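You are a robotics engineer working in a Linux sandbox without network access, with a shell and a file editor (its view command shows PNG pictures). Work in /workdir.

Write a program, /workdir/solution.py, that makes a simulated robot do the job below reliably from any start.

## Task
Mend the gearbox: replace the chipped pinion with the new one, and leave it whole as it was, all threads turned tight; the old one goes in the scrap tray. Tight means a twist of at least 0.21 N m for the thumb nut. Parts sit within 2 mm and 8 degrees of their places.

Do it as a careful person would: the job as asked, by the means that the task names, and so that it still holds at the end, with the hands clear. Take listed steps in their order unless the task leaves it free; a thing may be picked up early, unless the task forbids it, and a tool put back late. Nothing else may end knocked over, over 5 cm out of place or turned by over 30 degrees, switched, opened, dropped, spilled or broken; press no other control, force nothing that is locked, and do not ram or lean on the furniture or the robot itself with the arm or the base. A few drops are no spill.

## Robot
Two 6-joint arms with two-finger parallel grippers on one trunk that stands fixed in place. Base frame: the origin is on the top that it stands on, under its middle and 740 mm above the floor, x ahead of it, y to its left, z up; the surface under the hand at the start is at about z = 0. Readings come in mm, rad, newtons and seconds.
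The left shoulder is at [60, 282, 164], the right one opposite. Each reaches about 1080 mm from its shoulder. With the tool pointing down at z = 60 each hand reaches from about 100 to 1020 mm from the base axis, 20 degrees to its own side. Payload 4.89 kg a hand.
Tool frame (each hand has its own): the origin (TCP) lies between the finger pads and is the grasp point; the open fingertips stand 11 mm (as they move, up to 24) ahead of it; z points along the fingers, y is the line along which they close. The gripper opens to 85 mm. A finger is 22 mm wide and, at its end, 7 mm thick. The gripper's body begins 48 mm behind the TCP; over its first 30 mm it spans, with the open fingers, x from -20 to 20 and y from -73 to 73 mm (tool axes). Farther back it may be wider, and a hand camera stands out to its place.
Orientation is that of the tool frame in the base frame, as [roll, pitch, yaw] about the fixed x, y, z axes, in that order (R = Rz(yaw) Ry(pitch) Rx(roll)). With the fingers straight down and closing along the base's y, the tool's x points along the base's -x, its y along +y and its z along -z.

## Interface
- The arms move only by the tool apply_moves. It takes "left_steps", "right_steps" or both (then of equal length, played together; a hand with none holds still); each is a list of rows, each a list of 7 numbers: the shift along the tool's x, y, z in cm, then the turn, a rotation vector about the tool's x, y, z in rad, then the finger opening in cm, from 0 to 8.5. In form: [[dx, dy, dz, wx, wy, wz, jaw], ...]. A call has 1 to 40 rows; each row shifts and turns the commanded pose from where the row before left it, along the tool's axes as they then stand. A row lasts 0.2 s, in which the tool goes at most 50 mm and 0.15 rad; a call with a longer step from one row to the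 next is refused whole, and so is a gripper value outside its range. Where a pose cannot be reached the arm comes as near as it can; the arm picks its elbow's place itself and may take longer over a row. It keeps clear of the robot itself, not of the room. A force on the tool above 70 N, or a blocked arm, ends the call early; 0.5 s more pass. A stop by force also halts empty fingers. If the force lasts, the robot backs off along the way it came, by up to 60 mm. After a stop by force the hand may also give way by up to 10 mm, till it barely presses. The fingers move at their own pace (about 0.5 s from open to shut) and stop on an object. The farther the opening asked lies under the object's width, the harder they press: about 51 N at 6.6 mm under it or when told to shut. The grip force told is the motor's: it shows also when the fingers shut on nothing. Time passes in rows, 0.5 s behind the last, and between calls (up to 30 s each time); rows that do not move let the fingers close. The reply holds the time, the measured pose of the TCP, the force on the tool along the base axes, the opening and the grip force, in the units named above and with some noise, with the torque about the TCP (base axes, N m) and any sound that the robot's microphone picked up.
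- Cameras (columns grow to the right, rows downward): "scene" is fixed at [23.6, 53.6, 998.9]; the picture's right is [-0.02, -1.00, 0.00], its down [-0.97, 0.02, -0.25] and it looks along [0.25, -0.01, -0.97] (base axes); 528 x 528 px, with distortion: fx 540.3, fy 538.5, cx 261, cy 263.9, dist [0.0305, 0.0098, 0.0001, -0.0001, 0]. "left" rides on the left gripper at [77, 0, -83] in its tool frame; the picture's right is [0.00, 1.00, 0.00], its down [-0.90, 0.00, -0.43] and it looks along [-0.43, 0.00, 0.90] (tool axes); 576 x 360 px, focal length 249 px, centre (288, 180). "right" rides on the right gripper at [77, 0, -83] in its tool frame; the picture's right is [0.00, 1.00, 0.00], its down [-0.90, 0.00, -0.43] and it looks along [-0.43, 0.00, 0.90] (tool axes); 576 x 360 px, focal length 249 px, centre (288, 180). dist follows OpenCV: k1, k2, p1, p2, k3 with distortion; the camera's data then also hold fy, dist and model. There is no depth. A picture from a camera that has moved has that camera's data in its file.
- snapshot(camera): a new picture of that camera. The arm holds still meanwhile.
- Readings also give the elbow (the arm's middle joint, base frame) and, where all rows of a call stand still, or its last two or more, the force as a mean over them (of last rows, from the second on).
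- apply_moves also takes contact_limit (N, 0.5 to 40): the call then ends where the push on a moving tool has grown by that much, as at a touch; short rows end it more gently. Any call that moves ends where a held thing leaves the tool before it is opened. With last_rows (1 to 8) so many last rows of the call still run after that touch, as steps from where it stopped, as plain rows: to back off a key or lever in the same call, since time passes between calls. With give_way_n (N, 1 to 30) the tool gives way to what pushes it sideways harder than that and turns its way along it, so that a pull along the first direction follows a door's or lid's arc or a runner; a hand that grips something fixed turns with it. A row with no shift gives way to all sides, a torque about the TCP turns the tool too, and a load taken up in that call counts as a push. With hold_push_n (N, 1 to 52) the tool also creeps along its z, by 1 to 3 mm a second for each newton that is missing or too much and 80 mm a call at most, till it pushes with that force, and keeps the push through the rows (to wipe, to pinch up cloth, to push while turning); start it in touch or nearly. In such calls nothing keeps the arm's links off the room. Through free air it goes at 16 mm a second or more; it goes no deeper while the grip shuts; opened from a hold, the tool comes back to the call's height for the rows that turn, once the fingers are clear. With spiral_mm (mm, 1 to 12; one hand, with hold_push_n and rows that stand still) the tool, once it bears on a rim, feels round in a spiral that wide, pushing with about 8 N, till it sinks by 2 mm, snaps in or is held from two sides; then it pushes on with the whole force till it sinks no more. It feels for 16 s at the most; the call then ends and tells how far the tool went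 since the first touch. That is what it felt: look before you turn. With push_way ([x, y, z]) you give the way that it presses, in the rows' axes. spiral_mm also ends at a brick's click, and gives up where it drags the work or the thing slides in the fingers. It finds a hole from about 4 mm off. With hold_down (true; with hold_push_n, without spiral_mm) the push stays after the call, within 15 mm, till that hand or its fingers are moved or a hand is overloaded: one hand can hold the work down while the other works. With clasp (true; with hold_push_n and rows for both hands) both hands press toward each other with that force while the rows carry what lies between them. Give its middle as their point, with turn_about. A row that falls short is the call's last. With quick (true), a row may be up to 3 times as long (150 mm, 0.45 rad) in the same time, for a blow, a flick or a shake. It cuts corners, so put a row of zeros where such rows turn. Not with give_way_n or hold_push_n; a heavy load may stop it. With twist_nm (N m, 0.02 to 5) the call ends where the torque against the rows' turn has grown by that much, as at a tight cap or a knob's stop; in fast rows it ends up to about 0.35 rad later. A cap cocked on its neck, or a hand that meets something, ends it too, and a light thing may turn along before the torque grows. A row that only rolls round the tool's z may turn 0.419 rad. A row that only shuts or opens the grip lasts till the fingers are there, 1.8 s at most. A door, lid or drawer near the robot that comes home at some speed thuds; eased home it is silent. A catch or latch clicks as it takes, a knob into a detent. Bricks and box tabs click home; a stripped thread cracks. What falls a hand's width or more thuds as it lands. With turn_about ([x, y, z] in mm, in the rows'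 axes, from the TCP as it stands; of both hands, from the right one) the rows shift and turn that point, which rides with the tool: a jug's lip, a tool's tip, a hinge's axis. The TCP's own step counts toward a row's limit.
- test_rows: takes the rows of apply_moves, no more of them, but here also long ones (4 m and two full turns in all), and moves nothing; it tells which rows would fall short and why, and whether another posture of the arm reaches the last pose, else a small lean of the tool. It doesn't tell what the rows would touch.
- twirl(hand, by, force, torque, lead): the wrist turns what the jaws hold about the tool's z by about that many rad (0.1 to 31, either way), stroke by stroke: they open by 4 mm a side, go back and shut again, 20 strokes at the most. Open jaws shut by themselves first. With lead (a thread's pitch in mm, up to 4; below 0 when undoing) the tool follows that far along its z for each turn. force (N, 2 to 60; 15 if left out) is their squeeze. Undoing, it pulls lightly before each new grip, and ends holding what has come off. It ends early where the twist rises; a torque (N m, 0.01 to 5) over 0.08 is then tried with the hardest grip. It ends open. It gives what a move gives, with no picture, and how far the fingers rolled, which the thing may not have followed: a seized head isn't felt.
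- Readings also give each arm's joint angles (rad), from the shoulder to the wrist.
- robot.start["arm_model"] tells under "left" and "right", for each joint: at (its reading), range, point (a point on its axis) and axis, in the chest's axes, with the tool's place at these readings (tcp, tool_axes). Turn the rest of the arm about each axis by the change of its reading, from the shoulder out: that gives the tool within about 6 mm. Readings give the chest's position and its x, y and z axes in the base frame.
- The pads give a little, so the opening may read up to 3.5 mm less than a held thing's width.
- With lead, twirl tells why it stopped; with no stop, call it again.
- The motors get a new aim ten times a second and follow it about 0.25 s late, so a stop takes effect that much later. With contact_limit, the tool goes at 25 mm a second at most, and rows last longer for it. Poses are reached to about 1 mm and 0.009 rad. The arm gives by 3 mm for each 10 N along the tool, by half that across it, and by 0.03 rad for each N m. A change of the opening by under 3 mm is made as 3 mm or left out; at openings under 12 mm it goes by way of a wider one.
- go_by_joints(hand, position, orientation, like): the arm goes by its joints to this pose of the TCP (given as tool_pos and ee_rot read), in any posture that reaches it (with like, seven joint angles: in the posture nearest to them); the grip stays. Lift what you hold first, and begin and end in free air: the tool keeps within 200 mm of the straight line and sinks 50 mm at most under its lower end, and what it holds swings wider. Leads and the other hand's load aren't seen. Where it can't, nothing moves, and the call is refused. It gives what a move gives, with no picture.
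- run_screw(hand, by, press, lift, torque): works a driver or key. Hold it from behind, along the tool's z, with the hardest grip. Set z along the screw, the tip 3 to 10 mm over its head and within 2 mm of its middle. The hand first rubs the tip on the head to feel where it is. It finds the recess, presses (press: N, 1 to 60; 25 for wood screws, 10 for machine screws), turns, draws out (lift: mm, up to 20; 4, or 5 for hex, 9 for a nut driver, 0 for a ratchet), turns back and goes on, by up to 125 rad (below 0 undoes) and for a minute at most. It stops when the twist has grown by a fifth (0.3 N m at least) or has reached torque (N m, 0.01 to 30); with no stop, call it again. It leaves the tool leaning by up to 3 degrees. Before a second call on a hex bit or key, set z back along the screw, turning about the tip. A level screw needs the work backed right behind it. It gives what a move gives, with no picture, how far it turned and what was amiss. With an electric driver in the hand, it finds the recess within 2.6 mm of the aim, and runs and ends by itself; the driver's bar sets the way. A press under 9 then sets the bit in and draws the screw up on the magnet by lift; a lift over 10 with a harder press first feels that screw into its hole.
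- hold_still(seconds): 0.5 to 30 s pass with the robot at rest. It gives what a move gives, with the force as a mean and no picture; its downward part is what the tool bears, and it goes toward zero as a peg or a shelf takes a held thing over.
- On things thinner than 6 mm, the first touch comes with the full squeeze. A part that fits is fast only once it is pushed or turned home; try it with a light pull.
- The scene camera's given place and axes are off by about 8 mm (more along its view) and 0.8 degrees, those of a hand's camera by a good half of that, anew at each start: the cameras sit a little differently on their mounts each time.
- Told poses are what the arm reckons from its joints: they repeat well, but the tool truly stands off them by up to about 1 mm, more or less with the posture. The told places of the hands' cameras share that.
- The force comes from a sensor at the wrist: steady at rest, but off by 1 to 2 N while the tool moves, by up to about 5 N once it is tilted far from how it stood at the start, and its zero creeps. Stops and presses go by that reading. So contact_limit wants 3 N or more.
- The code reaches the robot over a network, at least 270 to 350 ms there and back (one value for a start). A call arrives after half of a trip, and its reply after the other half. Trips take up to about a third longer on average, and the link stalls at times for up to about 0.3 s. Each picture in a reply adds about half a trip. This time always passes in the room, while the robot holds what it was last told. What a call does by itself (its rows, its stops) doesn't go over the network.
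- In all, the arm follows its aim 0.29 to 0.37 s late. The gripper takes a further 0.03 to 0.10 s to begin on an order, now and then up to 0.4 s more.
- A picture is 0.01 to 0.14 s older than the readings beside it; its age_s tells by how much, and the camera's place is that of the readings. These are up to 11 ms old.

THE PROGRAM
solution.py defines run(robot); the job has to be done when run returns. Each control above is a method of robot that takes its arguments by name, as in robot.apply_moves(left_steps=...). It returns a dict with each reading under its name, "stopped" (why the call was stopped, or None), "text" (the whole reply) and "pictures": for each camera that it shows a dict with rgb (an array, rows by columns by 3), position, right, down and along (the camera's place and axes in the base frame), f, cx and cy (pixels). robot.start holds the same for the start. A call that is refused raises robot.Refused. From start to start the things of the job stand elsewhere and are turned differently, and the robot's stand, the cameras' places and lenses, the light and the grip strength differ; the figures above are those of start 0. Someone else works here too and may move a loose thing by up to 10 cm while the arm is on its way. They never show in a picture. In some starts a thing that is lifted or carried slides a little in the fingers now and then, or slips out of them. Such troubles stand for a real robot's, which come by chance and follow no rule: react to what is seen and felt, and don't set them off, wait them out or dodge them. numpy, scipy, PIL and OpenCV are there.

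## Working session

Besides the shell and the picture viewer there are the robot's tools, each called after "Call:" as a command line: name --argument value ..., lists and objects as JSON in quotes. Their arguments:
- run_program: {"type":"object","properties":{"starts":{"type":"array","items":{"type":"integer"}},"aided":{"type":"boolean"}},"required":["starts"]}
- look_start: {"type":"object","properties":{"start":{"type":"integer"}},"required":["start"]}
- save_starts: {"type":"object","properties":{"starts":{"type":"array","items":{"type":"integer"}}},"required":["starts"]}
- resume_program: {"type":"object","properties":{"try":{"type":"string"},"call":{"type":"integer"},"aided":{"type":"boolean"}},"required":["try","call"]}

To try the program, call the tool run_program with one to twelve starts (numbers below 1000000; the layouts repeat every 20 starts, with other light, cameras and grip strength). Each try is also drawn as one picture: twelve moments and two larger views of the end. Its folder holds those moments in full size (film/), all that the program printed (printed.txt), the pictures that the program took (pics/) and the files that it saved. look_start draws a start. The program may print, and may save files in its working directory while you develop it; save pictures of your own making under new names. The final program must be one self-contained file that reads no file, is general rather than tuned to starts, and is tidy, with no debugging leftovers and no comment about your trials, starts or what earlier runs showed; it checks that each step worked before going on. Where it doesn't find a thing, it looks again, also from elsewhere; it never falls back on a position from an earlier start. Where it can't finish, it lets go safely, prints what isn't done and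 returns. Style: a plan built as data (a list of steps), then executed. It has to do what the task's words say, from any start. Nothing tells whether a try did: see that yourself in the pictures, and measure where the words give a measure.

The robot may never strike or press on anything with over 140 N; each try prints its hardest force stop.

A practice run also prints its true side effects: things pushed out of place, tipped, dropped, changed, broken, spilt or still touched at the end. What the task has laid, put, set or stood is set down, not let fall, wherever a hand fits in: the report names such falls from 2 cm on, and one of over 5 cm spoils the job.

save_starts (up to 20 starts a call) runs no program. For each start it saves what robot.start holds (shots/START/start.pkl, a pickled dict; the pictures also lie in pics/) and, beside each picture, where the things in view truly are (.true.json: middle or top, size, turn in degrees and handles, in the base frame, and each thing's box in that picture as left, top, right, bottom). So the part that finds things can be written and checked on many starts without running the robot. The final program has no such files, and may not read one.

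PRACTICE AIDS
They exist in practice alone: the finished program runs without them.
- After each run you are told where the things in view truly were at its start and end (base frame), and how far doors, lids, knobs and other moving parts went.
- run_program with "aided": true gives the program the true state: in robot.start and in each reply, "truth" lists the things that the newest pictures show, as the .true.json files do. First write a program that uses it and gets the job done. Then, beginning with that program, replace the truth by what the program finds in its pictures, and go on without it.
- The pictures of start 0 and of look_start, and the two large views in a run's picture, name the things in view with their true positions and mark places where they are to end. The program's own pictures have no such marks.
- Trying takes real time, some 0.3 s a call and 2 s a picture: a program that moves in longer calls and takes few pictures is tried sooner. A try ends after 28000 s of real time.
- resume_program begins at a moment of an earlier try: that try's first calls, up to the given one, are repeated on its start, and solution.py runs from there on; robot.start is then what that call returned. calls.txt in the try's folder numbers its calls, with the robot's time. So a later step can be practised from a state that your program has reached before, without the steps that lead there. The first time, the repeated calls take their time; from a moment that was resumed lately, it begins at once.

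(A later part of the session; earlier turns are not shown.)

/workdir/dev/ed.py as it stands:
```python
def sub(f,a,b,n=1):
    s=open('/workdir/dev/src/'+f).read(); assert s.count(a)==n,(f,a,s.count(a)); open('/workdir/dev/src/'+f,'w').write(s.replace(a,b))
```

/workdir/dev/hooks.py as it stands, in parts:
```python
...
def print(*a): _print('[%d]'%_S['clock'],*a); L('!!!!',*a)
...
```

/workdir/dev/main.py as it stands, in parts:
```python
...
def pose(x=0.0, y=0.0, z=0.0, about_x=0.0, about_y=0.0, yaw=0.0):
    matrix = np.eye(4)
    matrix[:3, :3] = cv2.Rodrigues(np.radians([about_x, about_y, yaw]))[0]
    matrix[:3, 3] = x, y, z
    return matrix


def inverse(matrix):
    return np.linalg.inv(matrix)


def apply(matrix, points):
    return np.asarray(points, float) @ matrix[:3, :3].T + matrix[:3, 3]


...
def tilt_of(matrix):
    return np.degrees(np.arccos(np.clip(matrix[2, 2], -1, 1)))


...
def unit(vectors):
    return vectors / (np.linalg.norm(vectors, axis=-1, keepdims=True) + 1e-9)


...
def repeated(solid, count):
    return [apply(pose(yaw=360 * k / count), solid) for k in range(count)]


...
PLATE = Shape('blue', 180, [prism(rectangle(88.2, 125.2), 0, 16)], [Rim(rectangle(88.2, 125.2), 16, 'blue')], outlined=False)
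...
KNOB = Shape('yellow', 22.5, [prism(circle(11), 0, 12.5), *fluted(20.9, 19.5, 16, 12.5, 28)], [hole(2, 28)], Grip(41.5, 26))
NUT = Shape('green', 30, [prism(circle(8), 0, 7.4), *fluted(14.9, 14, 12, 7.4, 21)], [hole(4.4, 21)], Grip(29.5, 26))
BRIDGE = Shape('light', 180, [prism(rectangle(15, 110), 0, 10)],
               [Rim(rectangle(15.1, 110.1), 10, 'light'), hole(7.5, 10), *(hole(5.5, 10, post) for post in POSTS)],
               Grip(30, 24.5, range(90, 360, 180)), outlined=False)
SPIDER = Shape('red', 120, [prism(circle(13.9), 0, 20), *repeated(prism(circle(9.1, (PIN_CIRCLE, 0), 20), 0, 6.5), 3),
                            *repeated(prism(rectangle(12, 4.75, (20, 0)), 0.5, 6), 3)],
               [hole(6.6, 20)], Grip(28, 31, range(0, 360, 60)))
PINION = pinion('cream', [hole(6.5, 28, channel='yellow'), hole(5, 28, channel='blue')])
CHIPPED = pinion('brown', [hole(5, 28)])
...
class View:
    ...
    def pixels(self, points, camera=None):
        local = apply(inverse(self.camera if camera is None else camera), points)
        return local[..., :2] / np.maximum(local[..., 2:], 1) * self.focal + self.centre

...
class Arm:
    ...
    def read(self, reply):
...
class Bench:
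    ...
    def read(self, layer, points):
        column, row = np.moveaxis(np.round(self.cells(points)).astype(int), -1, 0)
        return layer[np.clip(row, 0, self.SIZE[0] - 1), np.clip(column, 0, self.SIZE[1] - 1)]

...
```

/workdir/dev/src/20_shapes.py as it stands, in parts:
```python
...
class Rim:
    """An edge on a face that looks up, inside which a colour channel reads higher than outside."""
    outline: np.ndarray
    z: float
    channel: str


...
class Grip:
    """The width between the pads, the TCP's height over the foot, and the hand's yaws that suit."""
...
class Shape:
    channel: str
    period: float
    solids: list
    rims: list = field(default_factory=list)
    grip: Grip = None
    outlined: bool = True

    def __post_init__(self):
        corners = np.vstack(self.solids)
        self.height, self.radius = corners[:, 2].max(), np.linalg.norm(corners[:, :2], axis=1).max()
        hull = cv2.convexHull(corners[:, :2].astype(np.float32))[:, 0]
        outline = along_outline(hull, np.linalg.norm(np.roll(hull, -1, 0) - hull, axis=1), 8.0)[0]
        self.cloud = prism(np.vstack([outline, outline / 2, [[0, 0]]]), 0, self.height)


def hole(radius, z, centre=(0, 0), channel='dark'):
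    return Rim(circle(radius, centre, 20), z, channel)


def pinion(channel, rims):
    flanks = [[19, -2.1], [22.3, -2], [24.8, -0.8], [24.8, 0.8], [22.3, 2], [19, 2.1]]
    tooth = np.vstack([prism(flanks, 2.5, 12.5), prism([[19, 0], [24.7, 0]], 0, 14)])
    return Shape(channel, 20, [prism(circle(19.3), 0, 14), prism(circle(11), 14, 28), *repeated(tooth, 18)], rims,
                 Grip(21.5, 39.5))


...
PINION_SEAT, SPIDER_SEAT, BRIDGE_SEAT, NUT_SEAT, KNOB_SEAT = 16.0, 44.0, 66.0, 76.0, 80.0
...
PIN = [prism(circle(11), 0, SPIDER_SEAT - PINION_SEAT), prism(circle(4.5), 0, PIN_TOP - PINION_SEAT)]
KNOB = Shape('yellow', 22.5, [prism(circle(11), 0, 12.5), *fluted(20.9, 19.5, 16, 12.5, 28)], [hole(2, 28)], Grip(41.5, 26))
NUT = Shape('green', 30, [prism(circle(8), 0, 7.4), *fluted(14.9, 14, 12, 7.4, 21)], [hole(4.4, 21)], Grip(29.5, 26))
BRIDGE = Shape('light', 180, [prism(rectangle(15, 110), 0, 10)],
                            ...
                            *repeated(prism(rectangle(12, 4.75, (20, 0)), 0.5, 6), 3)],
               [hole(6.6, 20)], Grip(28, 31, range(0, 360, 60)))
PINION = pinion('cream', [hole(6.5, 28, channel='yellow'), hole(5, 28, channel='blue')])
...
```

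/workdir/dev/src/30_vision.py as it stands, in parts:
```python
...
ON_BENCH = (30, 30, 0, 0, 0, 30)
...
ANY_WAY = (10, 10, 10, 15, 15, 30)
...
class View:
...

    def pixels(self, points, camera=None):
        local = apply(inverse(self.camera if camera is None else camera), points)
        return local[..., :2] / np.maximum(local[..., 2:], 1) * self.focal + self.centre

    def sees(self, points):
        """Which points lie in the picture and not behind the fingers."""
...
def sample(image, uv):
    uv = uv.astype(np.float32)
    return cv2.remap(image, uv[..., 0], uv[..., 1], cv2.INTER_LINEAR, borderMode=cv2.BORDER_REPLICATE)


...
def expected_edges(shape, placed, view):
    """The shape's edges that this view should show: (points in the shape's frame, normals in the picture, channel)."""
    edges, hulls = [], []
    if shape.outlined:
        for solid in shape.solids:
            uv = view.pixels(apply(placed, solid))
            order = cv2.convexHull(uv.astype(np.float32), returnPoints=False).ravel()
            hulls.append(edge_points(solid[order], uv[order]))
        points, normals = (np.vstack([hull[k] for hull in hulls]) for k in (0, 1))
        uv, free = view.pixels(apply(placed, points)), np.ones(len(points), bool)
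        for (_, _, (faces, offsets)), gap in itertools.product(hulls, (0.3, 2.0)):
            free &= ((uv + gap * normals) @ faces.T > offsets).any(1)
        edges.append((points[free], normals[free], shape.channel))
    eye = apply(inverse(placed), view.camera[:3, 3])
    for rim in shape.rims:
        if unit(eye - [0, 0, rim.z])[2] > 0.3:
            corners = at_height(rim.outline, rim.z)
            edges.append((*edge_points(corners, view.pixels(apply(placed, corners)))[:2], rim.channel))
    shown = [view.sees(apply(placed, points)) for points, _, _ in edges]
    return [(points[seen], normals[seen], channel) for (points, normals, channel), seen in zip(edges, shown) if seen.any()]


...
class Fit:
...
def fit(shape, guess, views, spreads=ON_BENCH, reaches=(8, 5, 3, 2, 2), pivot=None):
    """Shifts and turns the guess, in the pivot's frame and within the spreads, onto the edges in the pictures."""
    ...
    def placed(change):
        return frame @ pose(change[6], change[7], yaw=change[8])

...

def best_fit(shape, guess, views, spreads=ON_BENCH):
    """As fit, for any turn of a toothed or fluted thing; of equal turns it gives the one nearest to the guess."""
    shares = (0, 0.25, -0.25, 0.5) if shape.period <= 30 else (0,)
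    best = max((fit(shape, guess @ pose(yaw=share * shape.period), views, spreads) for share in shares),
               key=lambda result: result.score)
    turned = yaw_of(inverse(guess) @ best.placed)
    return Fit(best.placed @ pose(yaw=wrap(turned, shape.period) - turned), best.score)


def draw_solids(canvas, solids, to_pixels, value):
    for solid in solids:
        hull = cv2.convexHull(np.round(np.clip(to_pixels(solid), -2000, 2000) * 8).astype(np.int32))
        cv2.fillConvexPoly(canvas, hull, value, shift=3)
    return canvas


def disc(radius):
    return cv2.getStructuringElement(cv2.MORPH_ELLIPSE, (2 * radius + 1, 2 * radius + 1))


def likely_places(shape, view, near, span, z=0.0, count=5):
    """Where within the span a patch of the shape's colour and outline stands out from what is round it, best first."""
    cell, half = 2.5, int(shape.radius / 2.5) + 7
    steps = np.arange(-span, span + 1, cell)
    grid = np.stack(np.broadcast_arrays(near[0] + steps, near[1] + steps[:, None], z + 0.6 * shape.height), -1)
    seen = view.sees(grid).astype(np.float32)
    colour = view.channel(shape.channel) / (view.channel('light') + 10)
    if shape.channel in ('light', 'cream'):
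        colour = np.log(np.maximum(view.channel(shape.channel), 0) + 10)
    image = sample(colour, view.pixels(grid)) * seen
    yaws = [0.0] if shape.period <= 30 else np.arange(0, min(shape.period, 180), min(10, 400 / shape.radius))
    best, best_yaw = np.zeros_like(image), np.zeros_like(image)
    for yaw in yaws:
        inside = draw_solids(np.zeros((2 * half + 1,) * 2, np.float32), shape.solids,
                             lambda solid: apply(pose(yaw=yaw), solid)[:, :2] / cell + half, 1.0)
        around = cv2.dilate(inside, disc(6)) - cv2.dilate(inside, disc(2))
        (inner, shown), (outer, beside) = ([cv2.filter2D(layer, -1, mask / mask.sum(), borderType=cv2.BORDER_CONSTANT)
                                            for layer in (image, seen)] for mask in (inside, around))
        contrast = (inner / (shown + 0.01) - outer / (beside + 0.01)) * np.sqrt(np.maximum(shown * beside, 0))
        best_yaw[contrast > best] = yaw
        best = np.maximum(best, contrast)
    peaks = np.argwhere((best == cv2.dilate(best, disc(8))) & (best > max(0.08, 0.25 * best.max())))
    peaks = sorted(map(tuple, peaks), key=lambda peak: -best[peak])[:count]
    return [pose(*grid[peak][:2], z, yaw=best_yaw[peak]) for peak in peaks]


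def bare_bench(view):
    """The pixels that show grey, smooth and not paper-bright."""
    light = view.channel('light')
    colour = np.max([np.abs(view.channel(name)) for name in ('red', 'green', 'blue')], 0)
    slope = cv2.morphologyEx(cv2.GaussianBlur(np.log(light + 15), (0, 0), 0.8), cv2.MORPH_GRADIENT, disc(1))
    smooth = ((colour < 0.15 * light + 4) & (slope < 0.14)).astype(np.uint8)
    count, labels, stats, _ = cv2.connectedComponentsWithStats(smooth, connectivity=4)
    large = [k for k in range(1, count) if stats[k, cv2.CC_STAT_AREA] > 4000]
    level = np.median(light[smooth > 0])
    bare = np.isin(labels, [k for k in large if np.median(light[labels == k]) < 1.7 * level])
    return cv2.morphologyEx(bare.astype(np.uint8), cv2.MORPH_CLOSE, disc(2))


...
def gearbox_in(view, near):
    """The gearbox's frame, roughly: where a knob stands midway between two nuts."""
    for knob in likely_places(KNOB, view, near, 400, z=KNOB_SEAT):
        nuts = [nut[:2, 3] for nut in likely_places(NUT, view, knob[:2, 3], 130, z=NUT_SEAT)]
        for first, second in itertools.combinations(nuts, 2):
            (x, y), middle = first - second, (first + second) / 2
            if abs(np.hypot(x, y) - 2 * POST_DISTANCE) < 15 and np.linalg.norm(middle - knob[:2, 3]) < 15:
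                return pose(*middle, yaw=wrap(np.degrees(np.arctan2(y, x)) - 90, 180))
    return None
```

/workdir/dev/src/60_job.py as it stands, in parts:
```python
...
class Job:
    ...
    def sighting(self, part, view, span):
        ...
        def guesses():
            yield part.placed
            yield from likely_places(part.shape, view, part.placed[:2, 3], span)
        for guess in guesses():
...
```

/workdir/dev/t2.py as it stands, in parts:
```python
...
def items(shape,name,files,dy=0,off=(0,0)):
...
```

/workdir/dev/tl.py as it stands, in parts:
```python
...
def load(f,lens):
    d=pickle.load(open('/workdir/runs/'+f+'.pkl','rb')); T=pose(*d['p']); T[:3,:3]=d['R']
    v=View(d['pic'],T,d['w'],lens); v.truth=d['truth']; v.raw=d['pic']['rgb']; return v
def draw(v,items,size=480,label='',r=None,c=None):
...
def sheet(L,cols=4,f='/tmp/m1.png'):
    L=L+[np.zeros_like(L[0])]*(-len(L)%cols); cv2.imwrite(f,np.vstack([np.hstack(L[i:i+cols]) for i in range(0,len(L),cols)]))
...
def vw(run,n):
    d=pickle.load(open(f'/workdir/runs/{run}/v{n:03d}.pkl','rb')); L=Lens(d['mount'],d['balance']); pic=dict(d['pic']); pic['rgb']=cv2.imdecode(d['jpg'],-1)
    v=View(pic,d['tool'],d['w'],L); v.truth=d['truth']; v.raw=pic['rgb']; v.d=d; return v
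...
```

Call:
run_program --starts '[10,13,14,15,16,17,18,19]' --aided true

```text
start 10: the program ran to its end; ended at 526 s after 217 calls; force stops 0; side effects: none; picture: runs/019_start10/film.png
truly, at the start (base frame, mm): ring gear middle [300.0, 120.0, 25.0], turned -90.0 degrees; sun gear middle [300.0, 120.0, 49.0], turned -90.0 degrees; pinion middle [224.0, -102.0, 14.0], turned 95.0 degrees; pinion middle [338.0, 120.0, 30.0], turned 10.0 degrees; pinion middle [281.0, 152.0, 30.0], turned 130.0 degrees; pin spider middle [309.0, 120.0, 54.0], turned -90.0 degrees; bearing bridge middle [300.0, 120.0, 71.0], turned -90.0 degrees; thumb nut middle [300.0, 215.0, 87.0], turned -90.0 degrees; thumb nut middle [300.0, 25.0, 87.0], turned -90.0 degrees; drive knob middle [300.0, 120.0, 94.0], turned -90.0 degrees; chipped pinion middle [281.0, 87.0, 30.0], turned -110.0 degrees; scrap tray top [350.0, -189.0, 4.0], turned -60.0 degrees; circlip carton middle [710.0, -210.0, 30.0], turned -86.0 degrees; gearbox leaflet middle [586.0, 129.0, 133.0], turned -79.0 degrees; scrap tray middle [350.0, -189.0, 15.0], turned -60.0 degrees; shim carton middle [710.0, 450.0, 22.0], turned -96.0 degrees
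truly, at the end (base frame, mm): 
[525] The gearbox is mended.

start 13: the program ran to its end; ended at 587 s after 231 calls; force stops 0; side effects: none; picture: runs/019_start13/film.png
truly, at the start (base frame, mm): ring gear middle [300.0, 120.0, 25.0], turned -90.0 degrees; sun gear middle [300.0, 120.0, 49.0], turned -90.0 degrees; pinion middle [300.0, -70.0, 14.0], turned 13.0 degrees; pinion middle [338.0, 120.0, 30.0], turned 10.0 degrees; pinion middle [281.0, 152.0, 30.0], turned 130.0 degrees; pin spider middle [309.0, 120.0, 54.0], turned -90.0 degrees; bearing bridge middle [300.0, 120.0, 71.0], turned -90.0 degrees; thumb nut middle [300.0, 215.0, 87.0], turned -90.0 degrees; thumb nut middle [300.0, 25.0, 87.0], turned -90.0 degrees; drive knob middle [300.0, 120.0, 94.0], turned -90.0 degrees; chipped pinion middle [281.0, 88.0, 30.0], turned -110.0 degrees; circlip carton middle [710.0, -210.0, 30.0], turned -86.0 degrees; gearbox leaflet middle [619.0, 144.0, 133.0], turned -105.0 degrees; shim carton middle [710.0, 450.0, 22.0], turned -96.0 degrees; grease carton middle [710.0, -325.0, 26.0], turned -91.0 degrees; seal carton middle [710.0, 565.0, 26.0], turned -91.0 degrees
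truly, at the end (base frame, mm): ring gear middle [300.0, 120.0, 25.0], turned -90.0 degrees; sun gear middle [300.0, 120.0, 49.0], turned -89.0 degrees; pinion middle [229.0, -29.0, 17.0], turned 88.0 degrees; pinion middle [338.0, 120.0, 30.0], turned 9.0 degrees; pinion middle [281.0, 152.0, 30.0], turned 130.0 degrees; pin spider middle [527.0, 497.0, 10.0], turned -79.0 degrees; bearing bridge middle [401.0, 449.0, 5.0], turned -85.0 degrees; thumb nut middle [425.0, 191.0, 15.0], turned -139.0 degrees; thumb nut middle [108.0, 128.0, 13.0], turned 39.0 degrees; drive knob middle [156.0, 188.0, 14.0], turned 136.0 degrees; chipped pinion middle [332.0, -87.0, 14.0], turned 101.0 degrees; scrap tray top [159.0, -167.0, 4.0], turned -94.0 degrees; scrap tray middle [159.0, -167.0, 15.0], turned -94.0 degrees; gearbox leaflet middle [619.0, 144.0, 133.0], turned -105.0 degrees; circlip carton middle [710.0, -210.0, 30.0], turned -86.0 degrees
[586] The gearbox is mended.

start 14: the program ran to its end; ended at 522 s after 219 calls; force stops 3, the hardest at 89 N; side effects: planet worn was dropped, not set down; picture: runs/019_start14/film.png
truly, at the start (base frame, mm): ring gear middle [300.0, 70.0, 25.0], turned -90.0 degrees; sun gear middle [300.0, 70.0, 49.0], turned -90.0 degrees; pinion middle [349.0, -137.0, 14.0], turned -14.0 degrees; pinion middle [338.0, 70.0, 30.0], turned 10.0 degrees; pinion middle [281.0, 102.0, 30.0], turned 130.0 degrees; pin spider middle [309.0, 70.0, 54.0], turned -90.0 degrees; bearing bridge middle [300.0, 70.0, 71.0], turned -90.0 degrees; thumb nut middle [300.0, 165.0, 87.0], turned -90.0 degrees; thumb nut middle [300.0, -25.0, 87.0], turned -90.0 degrees; drive knob middle [300.0, 70.0, 94.0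], turned -90.0 degrees; chipped pinion middle [281.0, 37.0, 30.0], turned -110.0 degrees; scrap tray top [173.0, -179.0, 4.0], turned -45.0 degrees; gearbox leaflet middle [542.0, 86.0, 133.0], turned -75.0 degrees; circlip carton middle [710.0, -260.0, 30.0], turned -86.0 degrees; shim carton middle [710.0, 400.0, 22.0], turned -96.0 degrees; grease carton middle [710.0, -375.0, 26.0], turned -91.0 degrees
truly, at the end (base frame, mm): 
[521] The gearbox is mended.

start 15: the program ran to its end; ended at 532 s after 217 calls; force stops 0; side effects: planet worn was dropped, not set down; picture: runs/019_start15/film.png
truly, at the start (base frame, mm): ring gear middle [300.0, 120.0, 25.0], turned -90.0 degrees; sun gear middle [300.0, 120.0, 49.0], turned -90.0 degrees; pinion middle [249.0, -34.0, 14.0], turned -18.0 degrees; pinion middle [338.0, 120.0, 30.0], turned 10.0 degrees; pinion middle [281.0, 152.0, 30.0], turned 130.0 degrees; pin spider middle [309.0, 120.0, 54.0], turned -90.0 degrees; bearing bridge middle [300.0, 120.0, 71.0], turned -90.0 degrees; thumb nut middle [300.0, 215.0, 87.0], turned -90.0 degrees; thumb nut middle [300.0, 25.0, 87.0], turned -90.0 degrees; drive knob middle [300.0, 120.0, 94.0], turned -90.0 degrees; chipped pinion middle [281.0, 87.0, 30.0], turned -110.0 degrees; scrap tray top [233.0, -180.0, 4.0], turned 163.0 degrees; gearbox leaflet middle [546.0, 158.0, 133.0], turned -73.0 degrees; circlip carton middle [710.0, -210.0, 30.0], turned -86.0 degrees; grease carton middle [710.0, -325.0, 26.0], turned -91.0 degrees; scrap tray middle [233.0, -180.0, 15.0], turned 163.0 degrees
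truly, at the end (base frame, mm): 
[502] bridge the fingers do not get down beside the bridge
[531] The gearbox is mended.

start 16: the program ran to its end; ended at 512 s after 217 calls; force stops 0; side effects: none; picture: runs/019_start16/film.png
truly, at the start (base frame, mm): ring gear middle [300.0, 120.0, 25.0], turned -90.0 degrees; sun gear middle [300.0, 120.0, 49.0], turned -90.0 degrees; pinion middle [307.0, -75.0, 14.0], turned -57.0 degrees; pinion middle [338.0, 120.0, 30.0], turned 10.0 degrees; pinion middle [281.0, 152.0, 30.0], turned 130.0 degrees; pin spider middle [309.0, 120.0, 54.0], turned -90.0 degrees; bearing bridge middle [300.0, 120.0, 71.0], turned -90.0 degrees; thumb nut middle [300.0, 215.0, 87.0], turned -90.0 degrees; thumb nut middle [300.0, 25.0, 87.0], turned -90.0 degrees; drive knob middle [300.0, 120.0, 94.0], turned -90.0 degrees; chipped pinion middle [281.0, 88.0, 30.0], turned -110.0 degrees; scrap tray top [384.0, -211.0, 4.0], turned -56.0 degrees; gearbox leaflet middle [578.0, 103.0, 133.0], turned -82.0 degrees; scrap tray middle [384.0, -211.0, 15.0], turned -56.0 degrees; shim carton middle [710.0, 450.0, 22.0], turned -96.0 degrees; circlip carton middle [710.0, -210.0, 30.0], turned -86.0 degrees
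truly, at the end (base frame, mm): 
[511] The gearbox is mended.

start 17: the program ran to its end; ended at 567 s after 231 calls; force stops 0; side effects: none; picture: runs/019_start17/film.png
truly, at the start (base frame, mm): ring gear middle [250.0, 70.0, 25.0], turned -90.0 degrees; sun gear middle [250.0, 70.0, 49.0], turned -90.0 degrees; pinion middle [297.0, -146.0, 14.0], turned 4.0 degrees; pinion middle [288.0, 70.0, 30.0], turned 10.0 degrees; pinion middle [231.0, 102.0, 30.0], turned 130.0 degrees; pin spider middle [259.0, 70.0, 54.0], turned -90.0 degrees; bearing bridge middle [250.0, 70.0, 71.0], turned -90.0 degrees; thumb nut middle [250.0, 165.0, 87.0], turned -90.0 degrees; thumb nut middle [250.0, -25.0, 87.0], turned -90.0 degrees; drive knob middle [250.0, 70.0, 94.0], turned -90.0 degrees; chipped pinion middle [231.0, 38.0, 30.0], turned -110.0 degrees; scrap tray top [163.0, -183.0, 4.0], turned -22.0 degrees; gearbox leaflet middle [584.0, 26.0, 133.0], turned -78.0 degrees; shim carton middle [660.0, 400.0, 22.0], turned -96.0 degrees; circlip carton middle [660.0, -260.0, 30.0], turned -86.0 degrees; grease carton middle [660.0, -375.0, 26.0], turned -91.0 degrees
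truly, at the end (base frame, mm): ring gear middle [250.0, 70.0, 25.0], turned -90.0 degrees; sun gear middle [250.0, 70.0, 49.0], turned -91.0 degrees; pinion middle [311.0, -172.0, 14.0], turned 65.0 degrees; pinion middle [288.0, 70.0, 30.0], turned 10.0 degrees; pinion middle [231.0, 103.0, 30.0], turned 130.0 degrees; pin spider middle [405.0, -17.0, 10.0], turned -153.0 degrees; bearing bridge middle [474.0, 390.0, 5.0], turned -57.0 degrees; thumb nut middle [386.0, 359.0, 15.0], turned 33.0 degrees; thumb nut middle [343.0, -83.0, 11.0], turned 43.0 degrees; drive knob middle [273.0, 277.0, 14.0], turned -93.0 degrees; chipped pinion middle [369.0, 275.0, 14.0], turned 123.0 degrees; scrap tray top [163.0, -183.0, 4.0], turned -22.0 degrees; gearbox leaflet middle [584.0, 26.0, 133.0], turned -78.0 degrees; shim carton middle [660.0, 400.0, 22.0], turned -96.0 degrees; seal carton middle [660.0, 515.0, 26.0], turned -91.0 degrees
[566] The gearbox is mended.

start 18: the program ran to its end; ended at 534 s after 219 calls; force stops 0; side effects: planet worn was dropped, not set down; picture: runs/019_start18/film.png
truly, at the start (base frame, mm): ring gear middle [300.0, 120.0, 25.0], turned -90.0 degrees; sun gear middle [300.0, 120.0, 49.0], turned -90.0 degrees; pinion middle [344.0, -42.0, 14.0], turned 134.0 degrees; pinion middle [338.0, 120.0, 30.0], turned 10.0 degrees; pinion middle [281.0, 152.0, 30.0], turned 130.0 degrees; pin spider middle [309.0, 120.0, 54.0], turned -90.0 degrees; bearing bridge middle [300.0, 120.0, 71.0], turned -90.0 degrees; thumb nut middle [300.0, 215.0, 87.0], turned -90.0 degrees; thumb nut middle [300.0, 25.0, 87.0], turned -90.0 degrees; drive knob middle [300.0, 120.0, 94.0], turned -90.0 degrees; chipped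 pinion middle [281.0, 87.0, 30.0], turned -110.0 degrees; scrap tray top [312.0, -224.0, 4.0], turned -114.0 degrees; circlip carton middle [710.0, -210.0, 30.0], turned -86.0 degrees; shim carton middle [710.0, 450.0, 22.0], turned -96.0 degrees; gearbox leaflet middle [602.0, 104.0, 133.0], turned -77.0 degrees; grease carton middle [710.0, -325.0, 26.0], turned -91.0 degrees
truly, at the end (base frame, mm): 
[533] The gearbox is mended.

start 19: the program ran to its end; ended at 548 s after 220 calls; force stops 0; side effects: none; picture: runs/019_start19/film.png
truly, at the start (base frame, mm): ring gear middle [300.0, 120.0, 25.0], turned -90.0 degrees; sun gear middle [300.0, 120.0, 49.0], turned -90.0 degrees; pinion middle [281.0, 152.0, 30.0], turned 130.0 degrees; pin spider middle [309.0, 120.0, 54.0], turned -90.0 degrees; bearing bridge middle [300.0, 120.0, 71.0], turned -90.0 degrees; thumb nut middle [300.0, 215.0, 87.0], turned -90.0 degrees; thumb nut middle [300.0, 25.0, 87.0], turned -90.0 degrees; drive knob middle [300.0, 120.0, 94.0], turned -90.0 degrees; chipped pinion middle [281.0, 87.0, 30.0], turned -110.0 degrees; scrap tray top [353.0, -186.0, 4.0], turned -103.0 degrees; gearbox leaflet middle [615.0, 77.0, 133.0], turned -81.0 degrees; circlip carton middle [710.0, -210.0, 30.0], turned -86.0 degrees; scrap tray middle [353.0, -186.0, 15.0], turned -103.0 degrees; grease carton middle [710.0, -325.0, 26.0], turned -91.0 degrees; shim carton middle [710.0, 450.0, 22.0], turned -96.0 degrees; seal carton middle [710.0, 565.0, 26.0], turned -91.0 degrees
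truly, at the end (base frame, mm): ring gear middle [300.0, 120.0, 25.0], turned -90.0 degrees; sun gear middle [300.0, 120.0, 49.0], turned -90.0 degrees; pinion middle [425.0, 157.0, 14.0], turned -31.0 degrees; pinion middle [338.0, 120.0, 30.0], turned 11.0 degrees; pinion middle [281.0, 153.0, 30.0], turned 130.0 degrees; pin spider middle [328.0, 159.0, 29.0], turned 118.0 degrees; bearing bridge middle [292.0, 60.0, 39.0], turned -7.0 degrees; thumb nut middle [388.0, 410.0, 11.0], turned 85.0 degrees; thumb nut middle [430.0, -59.0, 11.0], turned 125.0 degrees; drive knob middle [413.0, 243.0, 14.0], turned 95.0 degrees; chipped pinion middle [281.0, 88.0, 30.0], turned -111.0 degrees; scrap tray top [353.0, -186.0, 4.0], turned -103.0 degrees; scrap tray middle [353.0, -186.0, 15.0], turned -103.0 degrees; gearbox leaflet middle [616.0, 77.0, 133.0], turned -81.0 degrees
[544] chipped pinion the fingers do not get down beside the chipped pinion
[548] The gearbox is mended.
```

```bash
cd /workdir/runs; grep -h "hold_push_n': 50" 019*/log.txt | sed -E 's/.*\(([0-9.-]+ [0-9.-]+ [0-9.-]+) y[^)]*\)/\1/' | cut -c1-100; grep -H "hardest" 019_start14/log.txt | grep passed | cut -c1-150; for s in 10 13 14 15 16 17 18 19; do grep -h DROPPED 019_start$s/log.txt | python3 -c "
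import sys,re
print($s,'; '.join(re.sub(r'DROPPED (\w+ ?\w*?) \[.*?\] (\d+)\.\d+ (\d+)\S* (.*)',lambda m:'%s h%s l%s %s'%(m[1][:9],m[2],m[3],(lambda d:d and 't%s z%d'%(d['tilt'],d['foot_top_z'][0]))(eval(m[4]))),l.strip()) for l in sys.stdin))"; done
cd ../dev; cat > dd.py <<'E'
exec(open('/workdir/dev/tl.py').read())
NAMES={'knob':'drive knob','left nut':'thumb nut','right nut':'thumb nut','bridge':'bearing bridge','spider':'pin spider','new pinion':'pinion','chipped pinion':'chipped pinion'}
SH={'knob':KNOB,'left nut':NUT,'right nut':NUT,'bridge':BRIDGE,'spider':SPIDER,'new pinion':PINION,'chipped pinion':CHIPPED}
def samples():
    try: return pickle.load(open('/tmp/samples.pkl','rb'))
    except Exception: pass
    out={}
    for f in sorted(glob.glob('/workdir/runs/019_*/v*.pkl')):
        d=pickle.load(open(f,'rb')); run=f.split('/')[-2]; n=int(f[-7:-4])
        if d['step'].startswith('views '):
            name=d['step'][6:]; e=out.setdefault((run,name),dict(run=run,name=name,n=[],drop=[])); e['n'].append(n)
            T=[t for t in d['truth'] if t['name']==NAMES[name] and 'centre' in t]
            if T: e['truth']=min(T,key=lambda t:np.linalg.norm(np.array(t['centre'][:2])-d['parts'][name][0][:2,3]))
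        elif d['step'].startswith('drop '): out.setdefault((run,d['step'][5:]),dict(run=run,name=d['step'][5:],n=[],drop=[]))['drop'].append(n)
    out=[e for e in out.values() if 'truth' in e]; pickle.dump(out,open('/tmp/samples.pkl','wb')); return out
E
cat > t9.py <<'E'
exec(open('/workdir/dev/dd.py').read())
ims=[]
for e in sorted(samples(),key=lambda e:e['name'][-3:]):
    t=e['truth']
    if t['tilt']<5 and t['foot_top_z'][0]<2: continue
    v=vw(e['run'],e['n'][0]); c=v.pixels(np.array(t['centre'])); ims.append(draw(v,[(PLATE,pose(0,-590))],r=SH[e['name']].radius*1.7,c=c,size=220,label='%s %s t%d z%d'%(e['run'][9:],e['name'][-6:],t['tilt'],t['foot_top_z'][0])))
sheet(ims,7)
E
python3 t9.py
```

```text
300.6 119.0 132.0 F [-6.4  4.7 43.8] T0.01 w0.0 g30 heard: snap
301.0 120.7 132.2 F [-9.   4.1 43.9] T0.01 w0.0 g36 heard: snap
300.5 69.5 131.9 F [-5.4  5.4 44.2] T0.03 w0.0 g33 heard: snap
301.3 118.3 132.3 F [-6.8  4.4 43.9] T-0.02 w0.0 g38 heard: snap
299.9 120.0 132.0 F [-8.7  3.3 44.1] T-0.01 w0.0 g39 heard: snap
249.6 69.9 131.8 F [-5.9  7.9 44. ] T-0.02 w0.0 g41 heard: snap
300.9 118.8 131.7 F [-9.   3.5 43.8] T0.03 w0.0 g30 heard: snap
300.4 120.3 131.3 F [-7.5  5.4 44. ] T0.01 w0.0 g31 heard: snap
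019_start14/log.txt:  #131 t350 move<look_from<_drops n21  (545.4 301.3 217.2 y-118.2 t0.2) F [-1.3 -0.4  3.8] T0.00 w85.1 g0 stops so far: 1, the har
019_start14/log.txt:  #133 t356 move<look_from<_drops n25  (547.1 294.4 270.5 y1.0 t3.8) F [-0.4 -0.4  6.7] T-0.06 w86.1 g1 stops so far: 2, the harde
019_start14/log.txt:  #135 t362 move<look_from<_drops n24  (546.2 302.1 216.9 y122.1 t1.9) F [-1.6  0.6  7.6] T0.03 w85.1 g0 stops so far: 3, the hard
10 left nut h98 l44 []; knob h104 l22 []; new pinio h79 l25 []; spider h109 l19 []; right nut h59 l5 []; bridge h110 l0 []; chipped p h66 l42 []
13 left nut h63 l38 t90 z-1; knob h110 l28 t180 z0; new pinio h88 l44 t136 z-15; spider h73 l17 t0 z0; right nut h108 l15 t90 z-4; bridge h90 l0 t0 z0; chipped p h56 l31 t0 z0
14 left nut h84 l40 t167 z-1; knob h49 l5 []; new pinio h105 l38 []; spider h112 l18 []; right nut h53 l39 []; bridge h96 l0 []; chipped p h78 l29 []
15 left nut h75 l36 t90 z-6; knob h57 l22 t47 z-13; new pinio h104 l7 t136 z1; spider h109 l35 t16 z0; right nut h62 l20 []; chipped p h113 l3 []
16 left nut h65 l6 []; knob h108 l10 []; new pinio h109 l25 []; spider h109 l9 []; right nut h110 l14 []; bridge h104 l0 []; chipped p h80 l1 []
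17 left nut h48 l43 t90 z-1; knob h82 l9 t180 z0; new pinio h87 l4 t180 z0; spider h74 l9 t0 z0; right nut h78 l11 t180 z0; bridge h64 l0 t0 z0; chipped p h52 l9 t0 z0
18 left nut h88 l16 t0 z0; knob h88 l11 []; new pinio h65 l22 []; spider h113 l26 []; right nut h114 l13 []; bridge h60 l0 []; chipped p h77 l14 []
19 left nut h80 l24 t0 z0; knob h54 l19 t180 z0; new pinio h111 l13 t0 z0; spider h112 l26 t176 z16; right nut h96 l0 t0 z0; bridge h110 l0 t180 z34
```

View /tmp/m1.png

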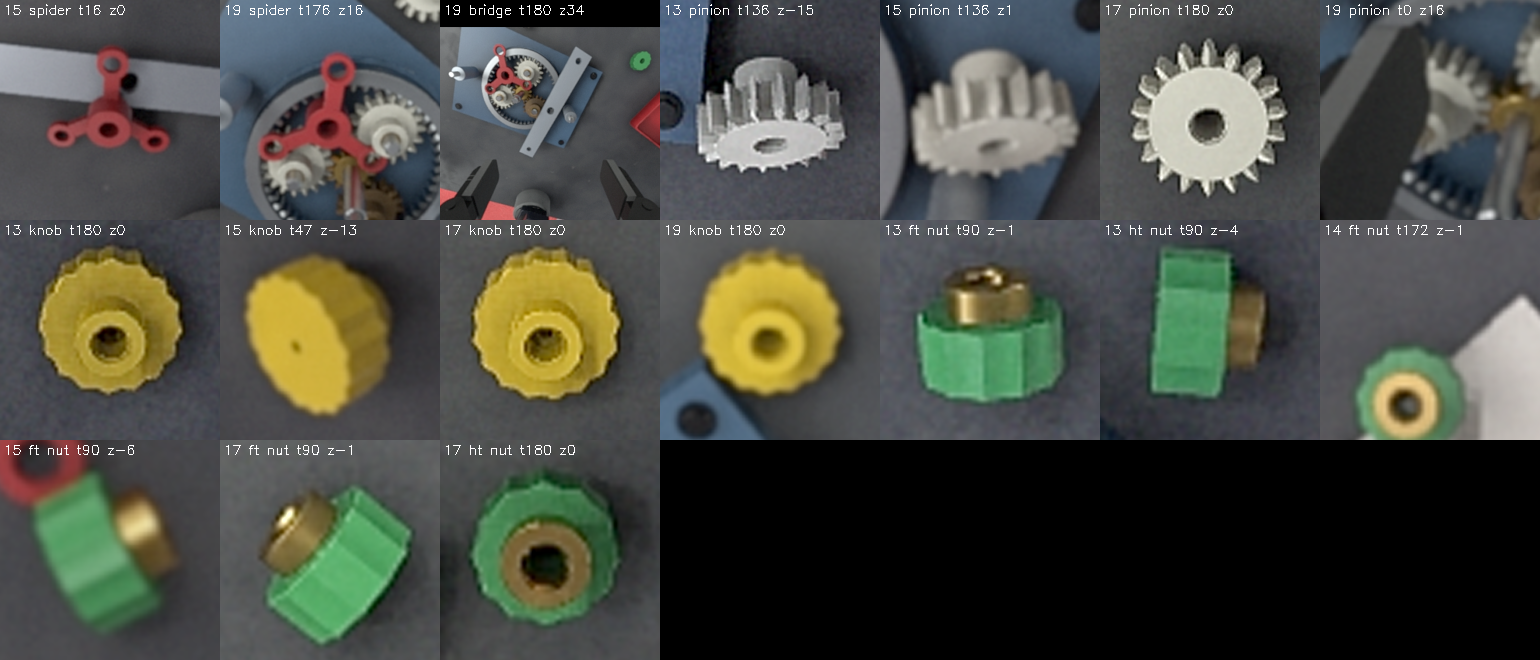

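```bash
cd /workdir/dev; python3 - <<'E'
from ed import sub
sub('20_shapes.py','''    """An edge on a face that looks up, inside which a colour channel reads higher than outside."""
    outline: np.ndarray
    z: float
    channel: str
''','''    """An edge on the foot (z = 0) or on a face that looks up, inside which a colour channel reads higher than outside."""
    outline: np.ndarray
    z: float
    channel: str
''')
sub('20_shapes.py','''    outlined: bool = True
''','''    outlined: bool = True
    foot_channel: str = None
''')
sub('20_shapes.py',"[hole(2, 28)], Grip(41.5, 26))","[hole(2, 28), hole(5, 0)], Grip(41.5, 26))")
sub('20_shapes.py',"[hole(4.4, 21)], Grip(29.5, 26))","\n            [hole(4.4, 21), hole(3.8, 0), hole(8, 0, channel='brown')], Grip(29.5, 26), foot_channel='brown')")
sub('20_shapes.py',"[hole(6.6, 20)], Grip(28","[hole(6.6, 20), hole(6.6, 0)], Grip(28")
sub('20_shapes.py',"*repeated(tooth, 18)], rims,","*repeated(tooth, 18)], [*rims, hole(5, 0)],")
sub('30_vision.py','''        edges.append((points[free], normals[free], shape.channel))
''','''        foot = (np.arange(len(points)) < len(hulls[0][0])) & bool(shape.foot_channel)
        edges += [(points[own], normals[own], channel)
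                  for own, channel in ((free & ~foot, shape.channel), (free & foot, shape.foot_channel))]
''')
sub('30_vision.py',"        if unit(eye - [0, 0, rim.z])[2] > 0.3:","        if unit(eye - [0, 0, rim.z])[2] * (1 if rim.z else -1) > 0.3:")
s=open('src/30_vision.py').read()
a=s.index('def likely_places'); b=s.index('def bare_bench')
s=s[:a]+'''def likely_places(shape, views, near, span, levels=(0,), count=5):
    """Where within the span a patch of the shape's colour and outline stands out from what is round it, best first."""
    cell, half = 2.5, int(shape.radius / 2.5) + 7
    steps = np.arange(-span, span + 1, cell)
    yaws = [0.0] if shape.period <= 30 else np.arange(0, min(shape.period, 180), min(10, 400 / shape.radius))
    best, where = np.zeros((len(steps),) * 2, np.float32), np.zeros((len(steps), len(steps), 2))
    for z in levels:
        grid = np.stack(np.broadcast_arrays(near[0] + steps, near[1] + steps[:, None], z + 0.6 * shape.height), -1)
        shown = [view.sees(grid).astype(np.float32) / len(views) for view in views]
        image = sum(sample(view.likeness(shape.channel), view.pixels(grid)) * seen for view, seen in zip(views, shown))
        for yaw in yaws:
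            inside = draw_solids(np.zeros((2 * half + 1,) * 2, np.float32), shape.solids,
                                 lambda solid: apply(pose(yaw=yaw), solid)[:, :2] / cell + half, 1.0)
            around = cv2.dilate(inside, disc(6)) - cv2.dilate(inside, disc(2))
            (inner, within), (outer, beside) = ([cv2.filter2D(layer, -1, mask / mask.sum(), borderType=cv2.BORDER_CONSTANT)
                                                 for layer in (image, sum(shown))] for mask in (inside, around))
            contrast = (inner / (within + 0.01) - outer / (beside + 0.01)) * np.sqrt(np.maximum(within * beside, 0))
            where[contrast > best] = z, yaw
            best = np.maximum(best, contrast)
    peaks = np.argwhere((best == cv2.dilate(best, disc(8))) & (best > max(0.08, 0.25 * best.max())))
    peaks = sorted(map(tuple, peaks), key=lambda peak: -best[peak])[:count]
    return [pose(near[0] + steps[column], near[1] + steps[row], where[row, column, 0], yaw=where[row, column, 1])
            for row, column in peaks]


def attitudes(shape):
    """Turns about the middle, spread over all the ways that the shape may lie."""
    if shape is BRIDGE:
        return [pose(about_x=slope) @ pose(about_y=roll) for slope in (0, 12, -12, 24, -24) for roll in (0, 25, -25)]
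    rings = {0: 1, 25: 6, 50: 10, 90: 12, 133: 10, 155: 6, 180: 1}
    spins = (0, 30, 60, 90) if shape is SPIDER else (0,)
    return [pose(yaw=way) @ pose(about_y=tilt) @ pose(yaw=spin - way) for tilt, count in rings.items()
            for way in np.arange(count) * 360 / count for spin in spins]


def fits_any_way(shape, guess, views):
    """The best few fits near the guess, whichever way up the thing lies."""
    middle = pose(z=0.6 * shape.height)
    results = [Fit(guess @ middle @ turn @ inverse(middle), 0) for turn in attitudes(shape)]
    for reaches, kept in (((7, 4), 12), ((4, 3, 2), 6)):
        results = [fit(shape, result.placed, views, ANY_WAY, reaches) for result in results]
        results = sorted(results, key=lambda result: -result.score)[:kept]
    return [best_fit(shape, result.placed, views, ANY_WAY, (3, 2, 2)) for result in results]


'''+s[b:]
open('src/30_vision.py','w').write(s)
sub('30_vision.py','''    def pixels(self''','''    def likeness(self, name):
        """How much each pixel looks like that colour, whatever the light on it."""
        if name in ('light', 'cream'):
            return np.log(np.maximum(self.channel(name), 0) + 10)
        return self.channel(name) / (self.channel('light') + 10)

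    def pixels(self''')
sub('30_vision.py',"likely_places(KNOB, view, near, 400, z=KNOB_SEAT)","likely_places(KNOB, [view], near, 400, [KNOB_SEAT])")
sub('30_vision.py',"likely_places(NUT, view, knob[:2, 3], 130, z=NUT_SEAT)","likely_places(NUT, [view], knob[:2, 3], 130, [NUT_SEAT])")
sub('30_vision.py',"def best_fit(shape, guess, views, spreads=ON_BENCH):","def best_fit(shape, guess, views, spreads=ON_BENCH, reaches=(8, 5, 3, 2, 2)):")
sub('30_vision.py',"views, spreads) for share in shares)","views, spreads, reaches) for share in shares)")
sub('60_job.py',"likely_places(part.shape, view,","likely_places(part.shape, [view],")
E
cat > t10.py <<'E'
exec(open('/workdir/dev/dd.py').read())
from multiprocessing import Pool
def go(e):
    t=e['truth']; S=SH[e['name']]; V=[vw(e['run'],n) for n in e['n']]; t0=time.time()
    G=likely_places(S,V,np.array(t['centre'][:2])+[15,-20],70 if S is not BRIDGE else 160,range(0,90,10))
    g=min(G,key=lambda g:np.linalg.norm(g[:2,3]-t['centre'][:2])); k=[x is g for x in G].index(True)
    R=sorted(fits_any_way(S,g,V),key=lambda r:-r.score); r=R[0]; c=apply(r.placed,[0,0,S.height/2])
    other=[x for x in R if x.placed[:3,2]@r.placed[:3,2]<.94]
    s='%s %-14s true t%3d | cand%d/%d dz%3d | t%3d err %s sc %.2f other %s %.0fs'%(e['run'][9:],e['name'],t['tilt'],k,len(G),g[2,3]+S.height/2-t['centre'][2],tilt_of(r.placed),np.round(c-t['centre']),r.score,other and '%.2f t%d'%(other[0].score,tilt_of(other[0].placed)),time.time()-t0)
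    return s,draw(V[0],[(S,r.placed)],size=220,label='%s %.2f'%(e['run'][9:],r.score))
cv2.setNumThreads(1)
with Pool(2) as p: out=p.map(go,sorted(samples(),key=lambda e:e['name'][-3:]),1)
for s,_ in out: print(s)
sheet([i for _,i in out],7)
E
OMP_NUM_THREADS=1 python3 t10.py
```

```text
13 spider         true t  0 | cand0/1 dz  0 | t  0 err [-9. -1.  0.] sc 0.97 other [] 7s
15 spider         true t 16 | cand0/1 dz-10 | t 16 err [-8. -0. -2.] sc 0.88 other 0.58 t163 7s
17 spider         true t  0 | cand0/1 dz  0 | t  0 err [-5.  9.  0.] sc 0.97 other [] 7s
19 spider         true t176 | cand0/1 dz  1 | t175 err [-8. -3.  1.] sc 0.82 other [] 7s
13 bridge         true t  0 | cand0/3 dz  0 | t  0 err [ 0.  2. -0.] sc 0.97 other [] 4s
17 bridge         true t  0 | cand0/5 dz  0 | t  0 err [-0.  0.  0.] sc 0.96 other [] 4s
19 bridge         true t180 | cand0/5 dz -4 | t  0 err [0. 0. 1.] sc 0.78 other [] 4s
13 new pinion     true t136 | cand0/2 dz -3 | t137 err [0. 1. 0.] sc 0.87 other 0.41 t159 552s
13 chipped pinion true t  0 | cand0/2 dz  0 | t  0 err [ 0.  0. -0.] sc 0.78 other [] 3s
15 new pinion     true t136 | cand0/2 dz -9 | t139 err [ 1. -0. -0.] sc 0.78 other 0.28 t101 19s
17 new pinion     true t180 | cand0/1 dz  0 | t179 err [-1.  1.  1.] sc 0.88 other 0.45 t34 7s
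17 chipped pinion true t  0 | cand0/2 dz  0 | t  0 err [-1.  1. -0.] sc 0.76 other [] 3s
19 new pinion     true t  0 | cand1/3 dz-16 | t 48 err [-11.  -0. -21.] sc 0.43 other 0.41 t173 7s
13 knob           true t180 | cand0/1 dz  0 | t178 err [ 1.  0. -0.] sc 0.93 other 0.79 t1 7s
15 knob           true t 47 | cand0/1 dz -2 | t 45 err [ 1. -0. -0.] sc 0.93 other 0.50 t159 5s
17 knob           true t180 | cand0/1 dz  0 | t178 err [-1.  1.  0.] sc 0.88 other 0.85 t1 5s
19 knob           true t180 | cand0/1 dz  0 | t179 err [-0.  1.  0.] sc 0.87 other 0.73 t14 5s
13 left nut       true t 90 | cand0/1 dz -4 | t 89 err [0. 1. 0.] sc 0.88 other 0.61 t88 4s
13 right nut      true t 90 | cand0/1 dz -4 | t 88 err [0. 1. 0.] sc 0.97 other 0.62 t91 4s
14 left nut       true t172 | cand0/1 dz  8 | t 15 err [-11.  -9.   0.] sc 0.60 other 0.53 t172 4s
15 left nut       true t 90 | cand0/3 dz -4 | t 87 err [1. 1. 1.] sc 0.89 other 0.50 t98 4s
17 left nut       true t 90 | cand0/1 dz -4 | t 90 err [-1. -0.  0.] sc 0.87 other 0.61 t89 5s
17 right nut      true t180 | cand0/1 dz  0 | t  1 err [-1.  1. -3.] sc 0.71 other 0.67 t177 4s
18 left nut       true t  0 | cand0/1 dz  0 | t  0 err [-0. -0. -0.] sc 0.95 other [] 5s
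19 left nut       true t  0 | cand0/1 dz  0 | t  0 err [ 1.  0. -1.] sc 0.87 other [] 5s
19 right nut      true t  0 | cand0/2 dz  0 | t  2 err [ 0.  1. -1.] sc 0.90 other [] 4s
```

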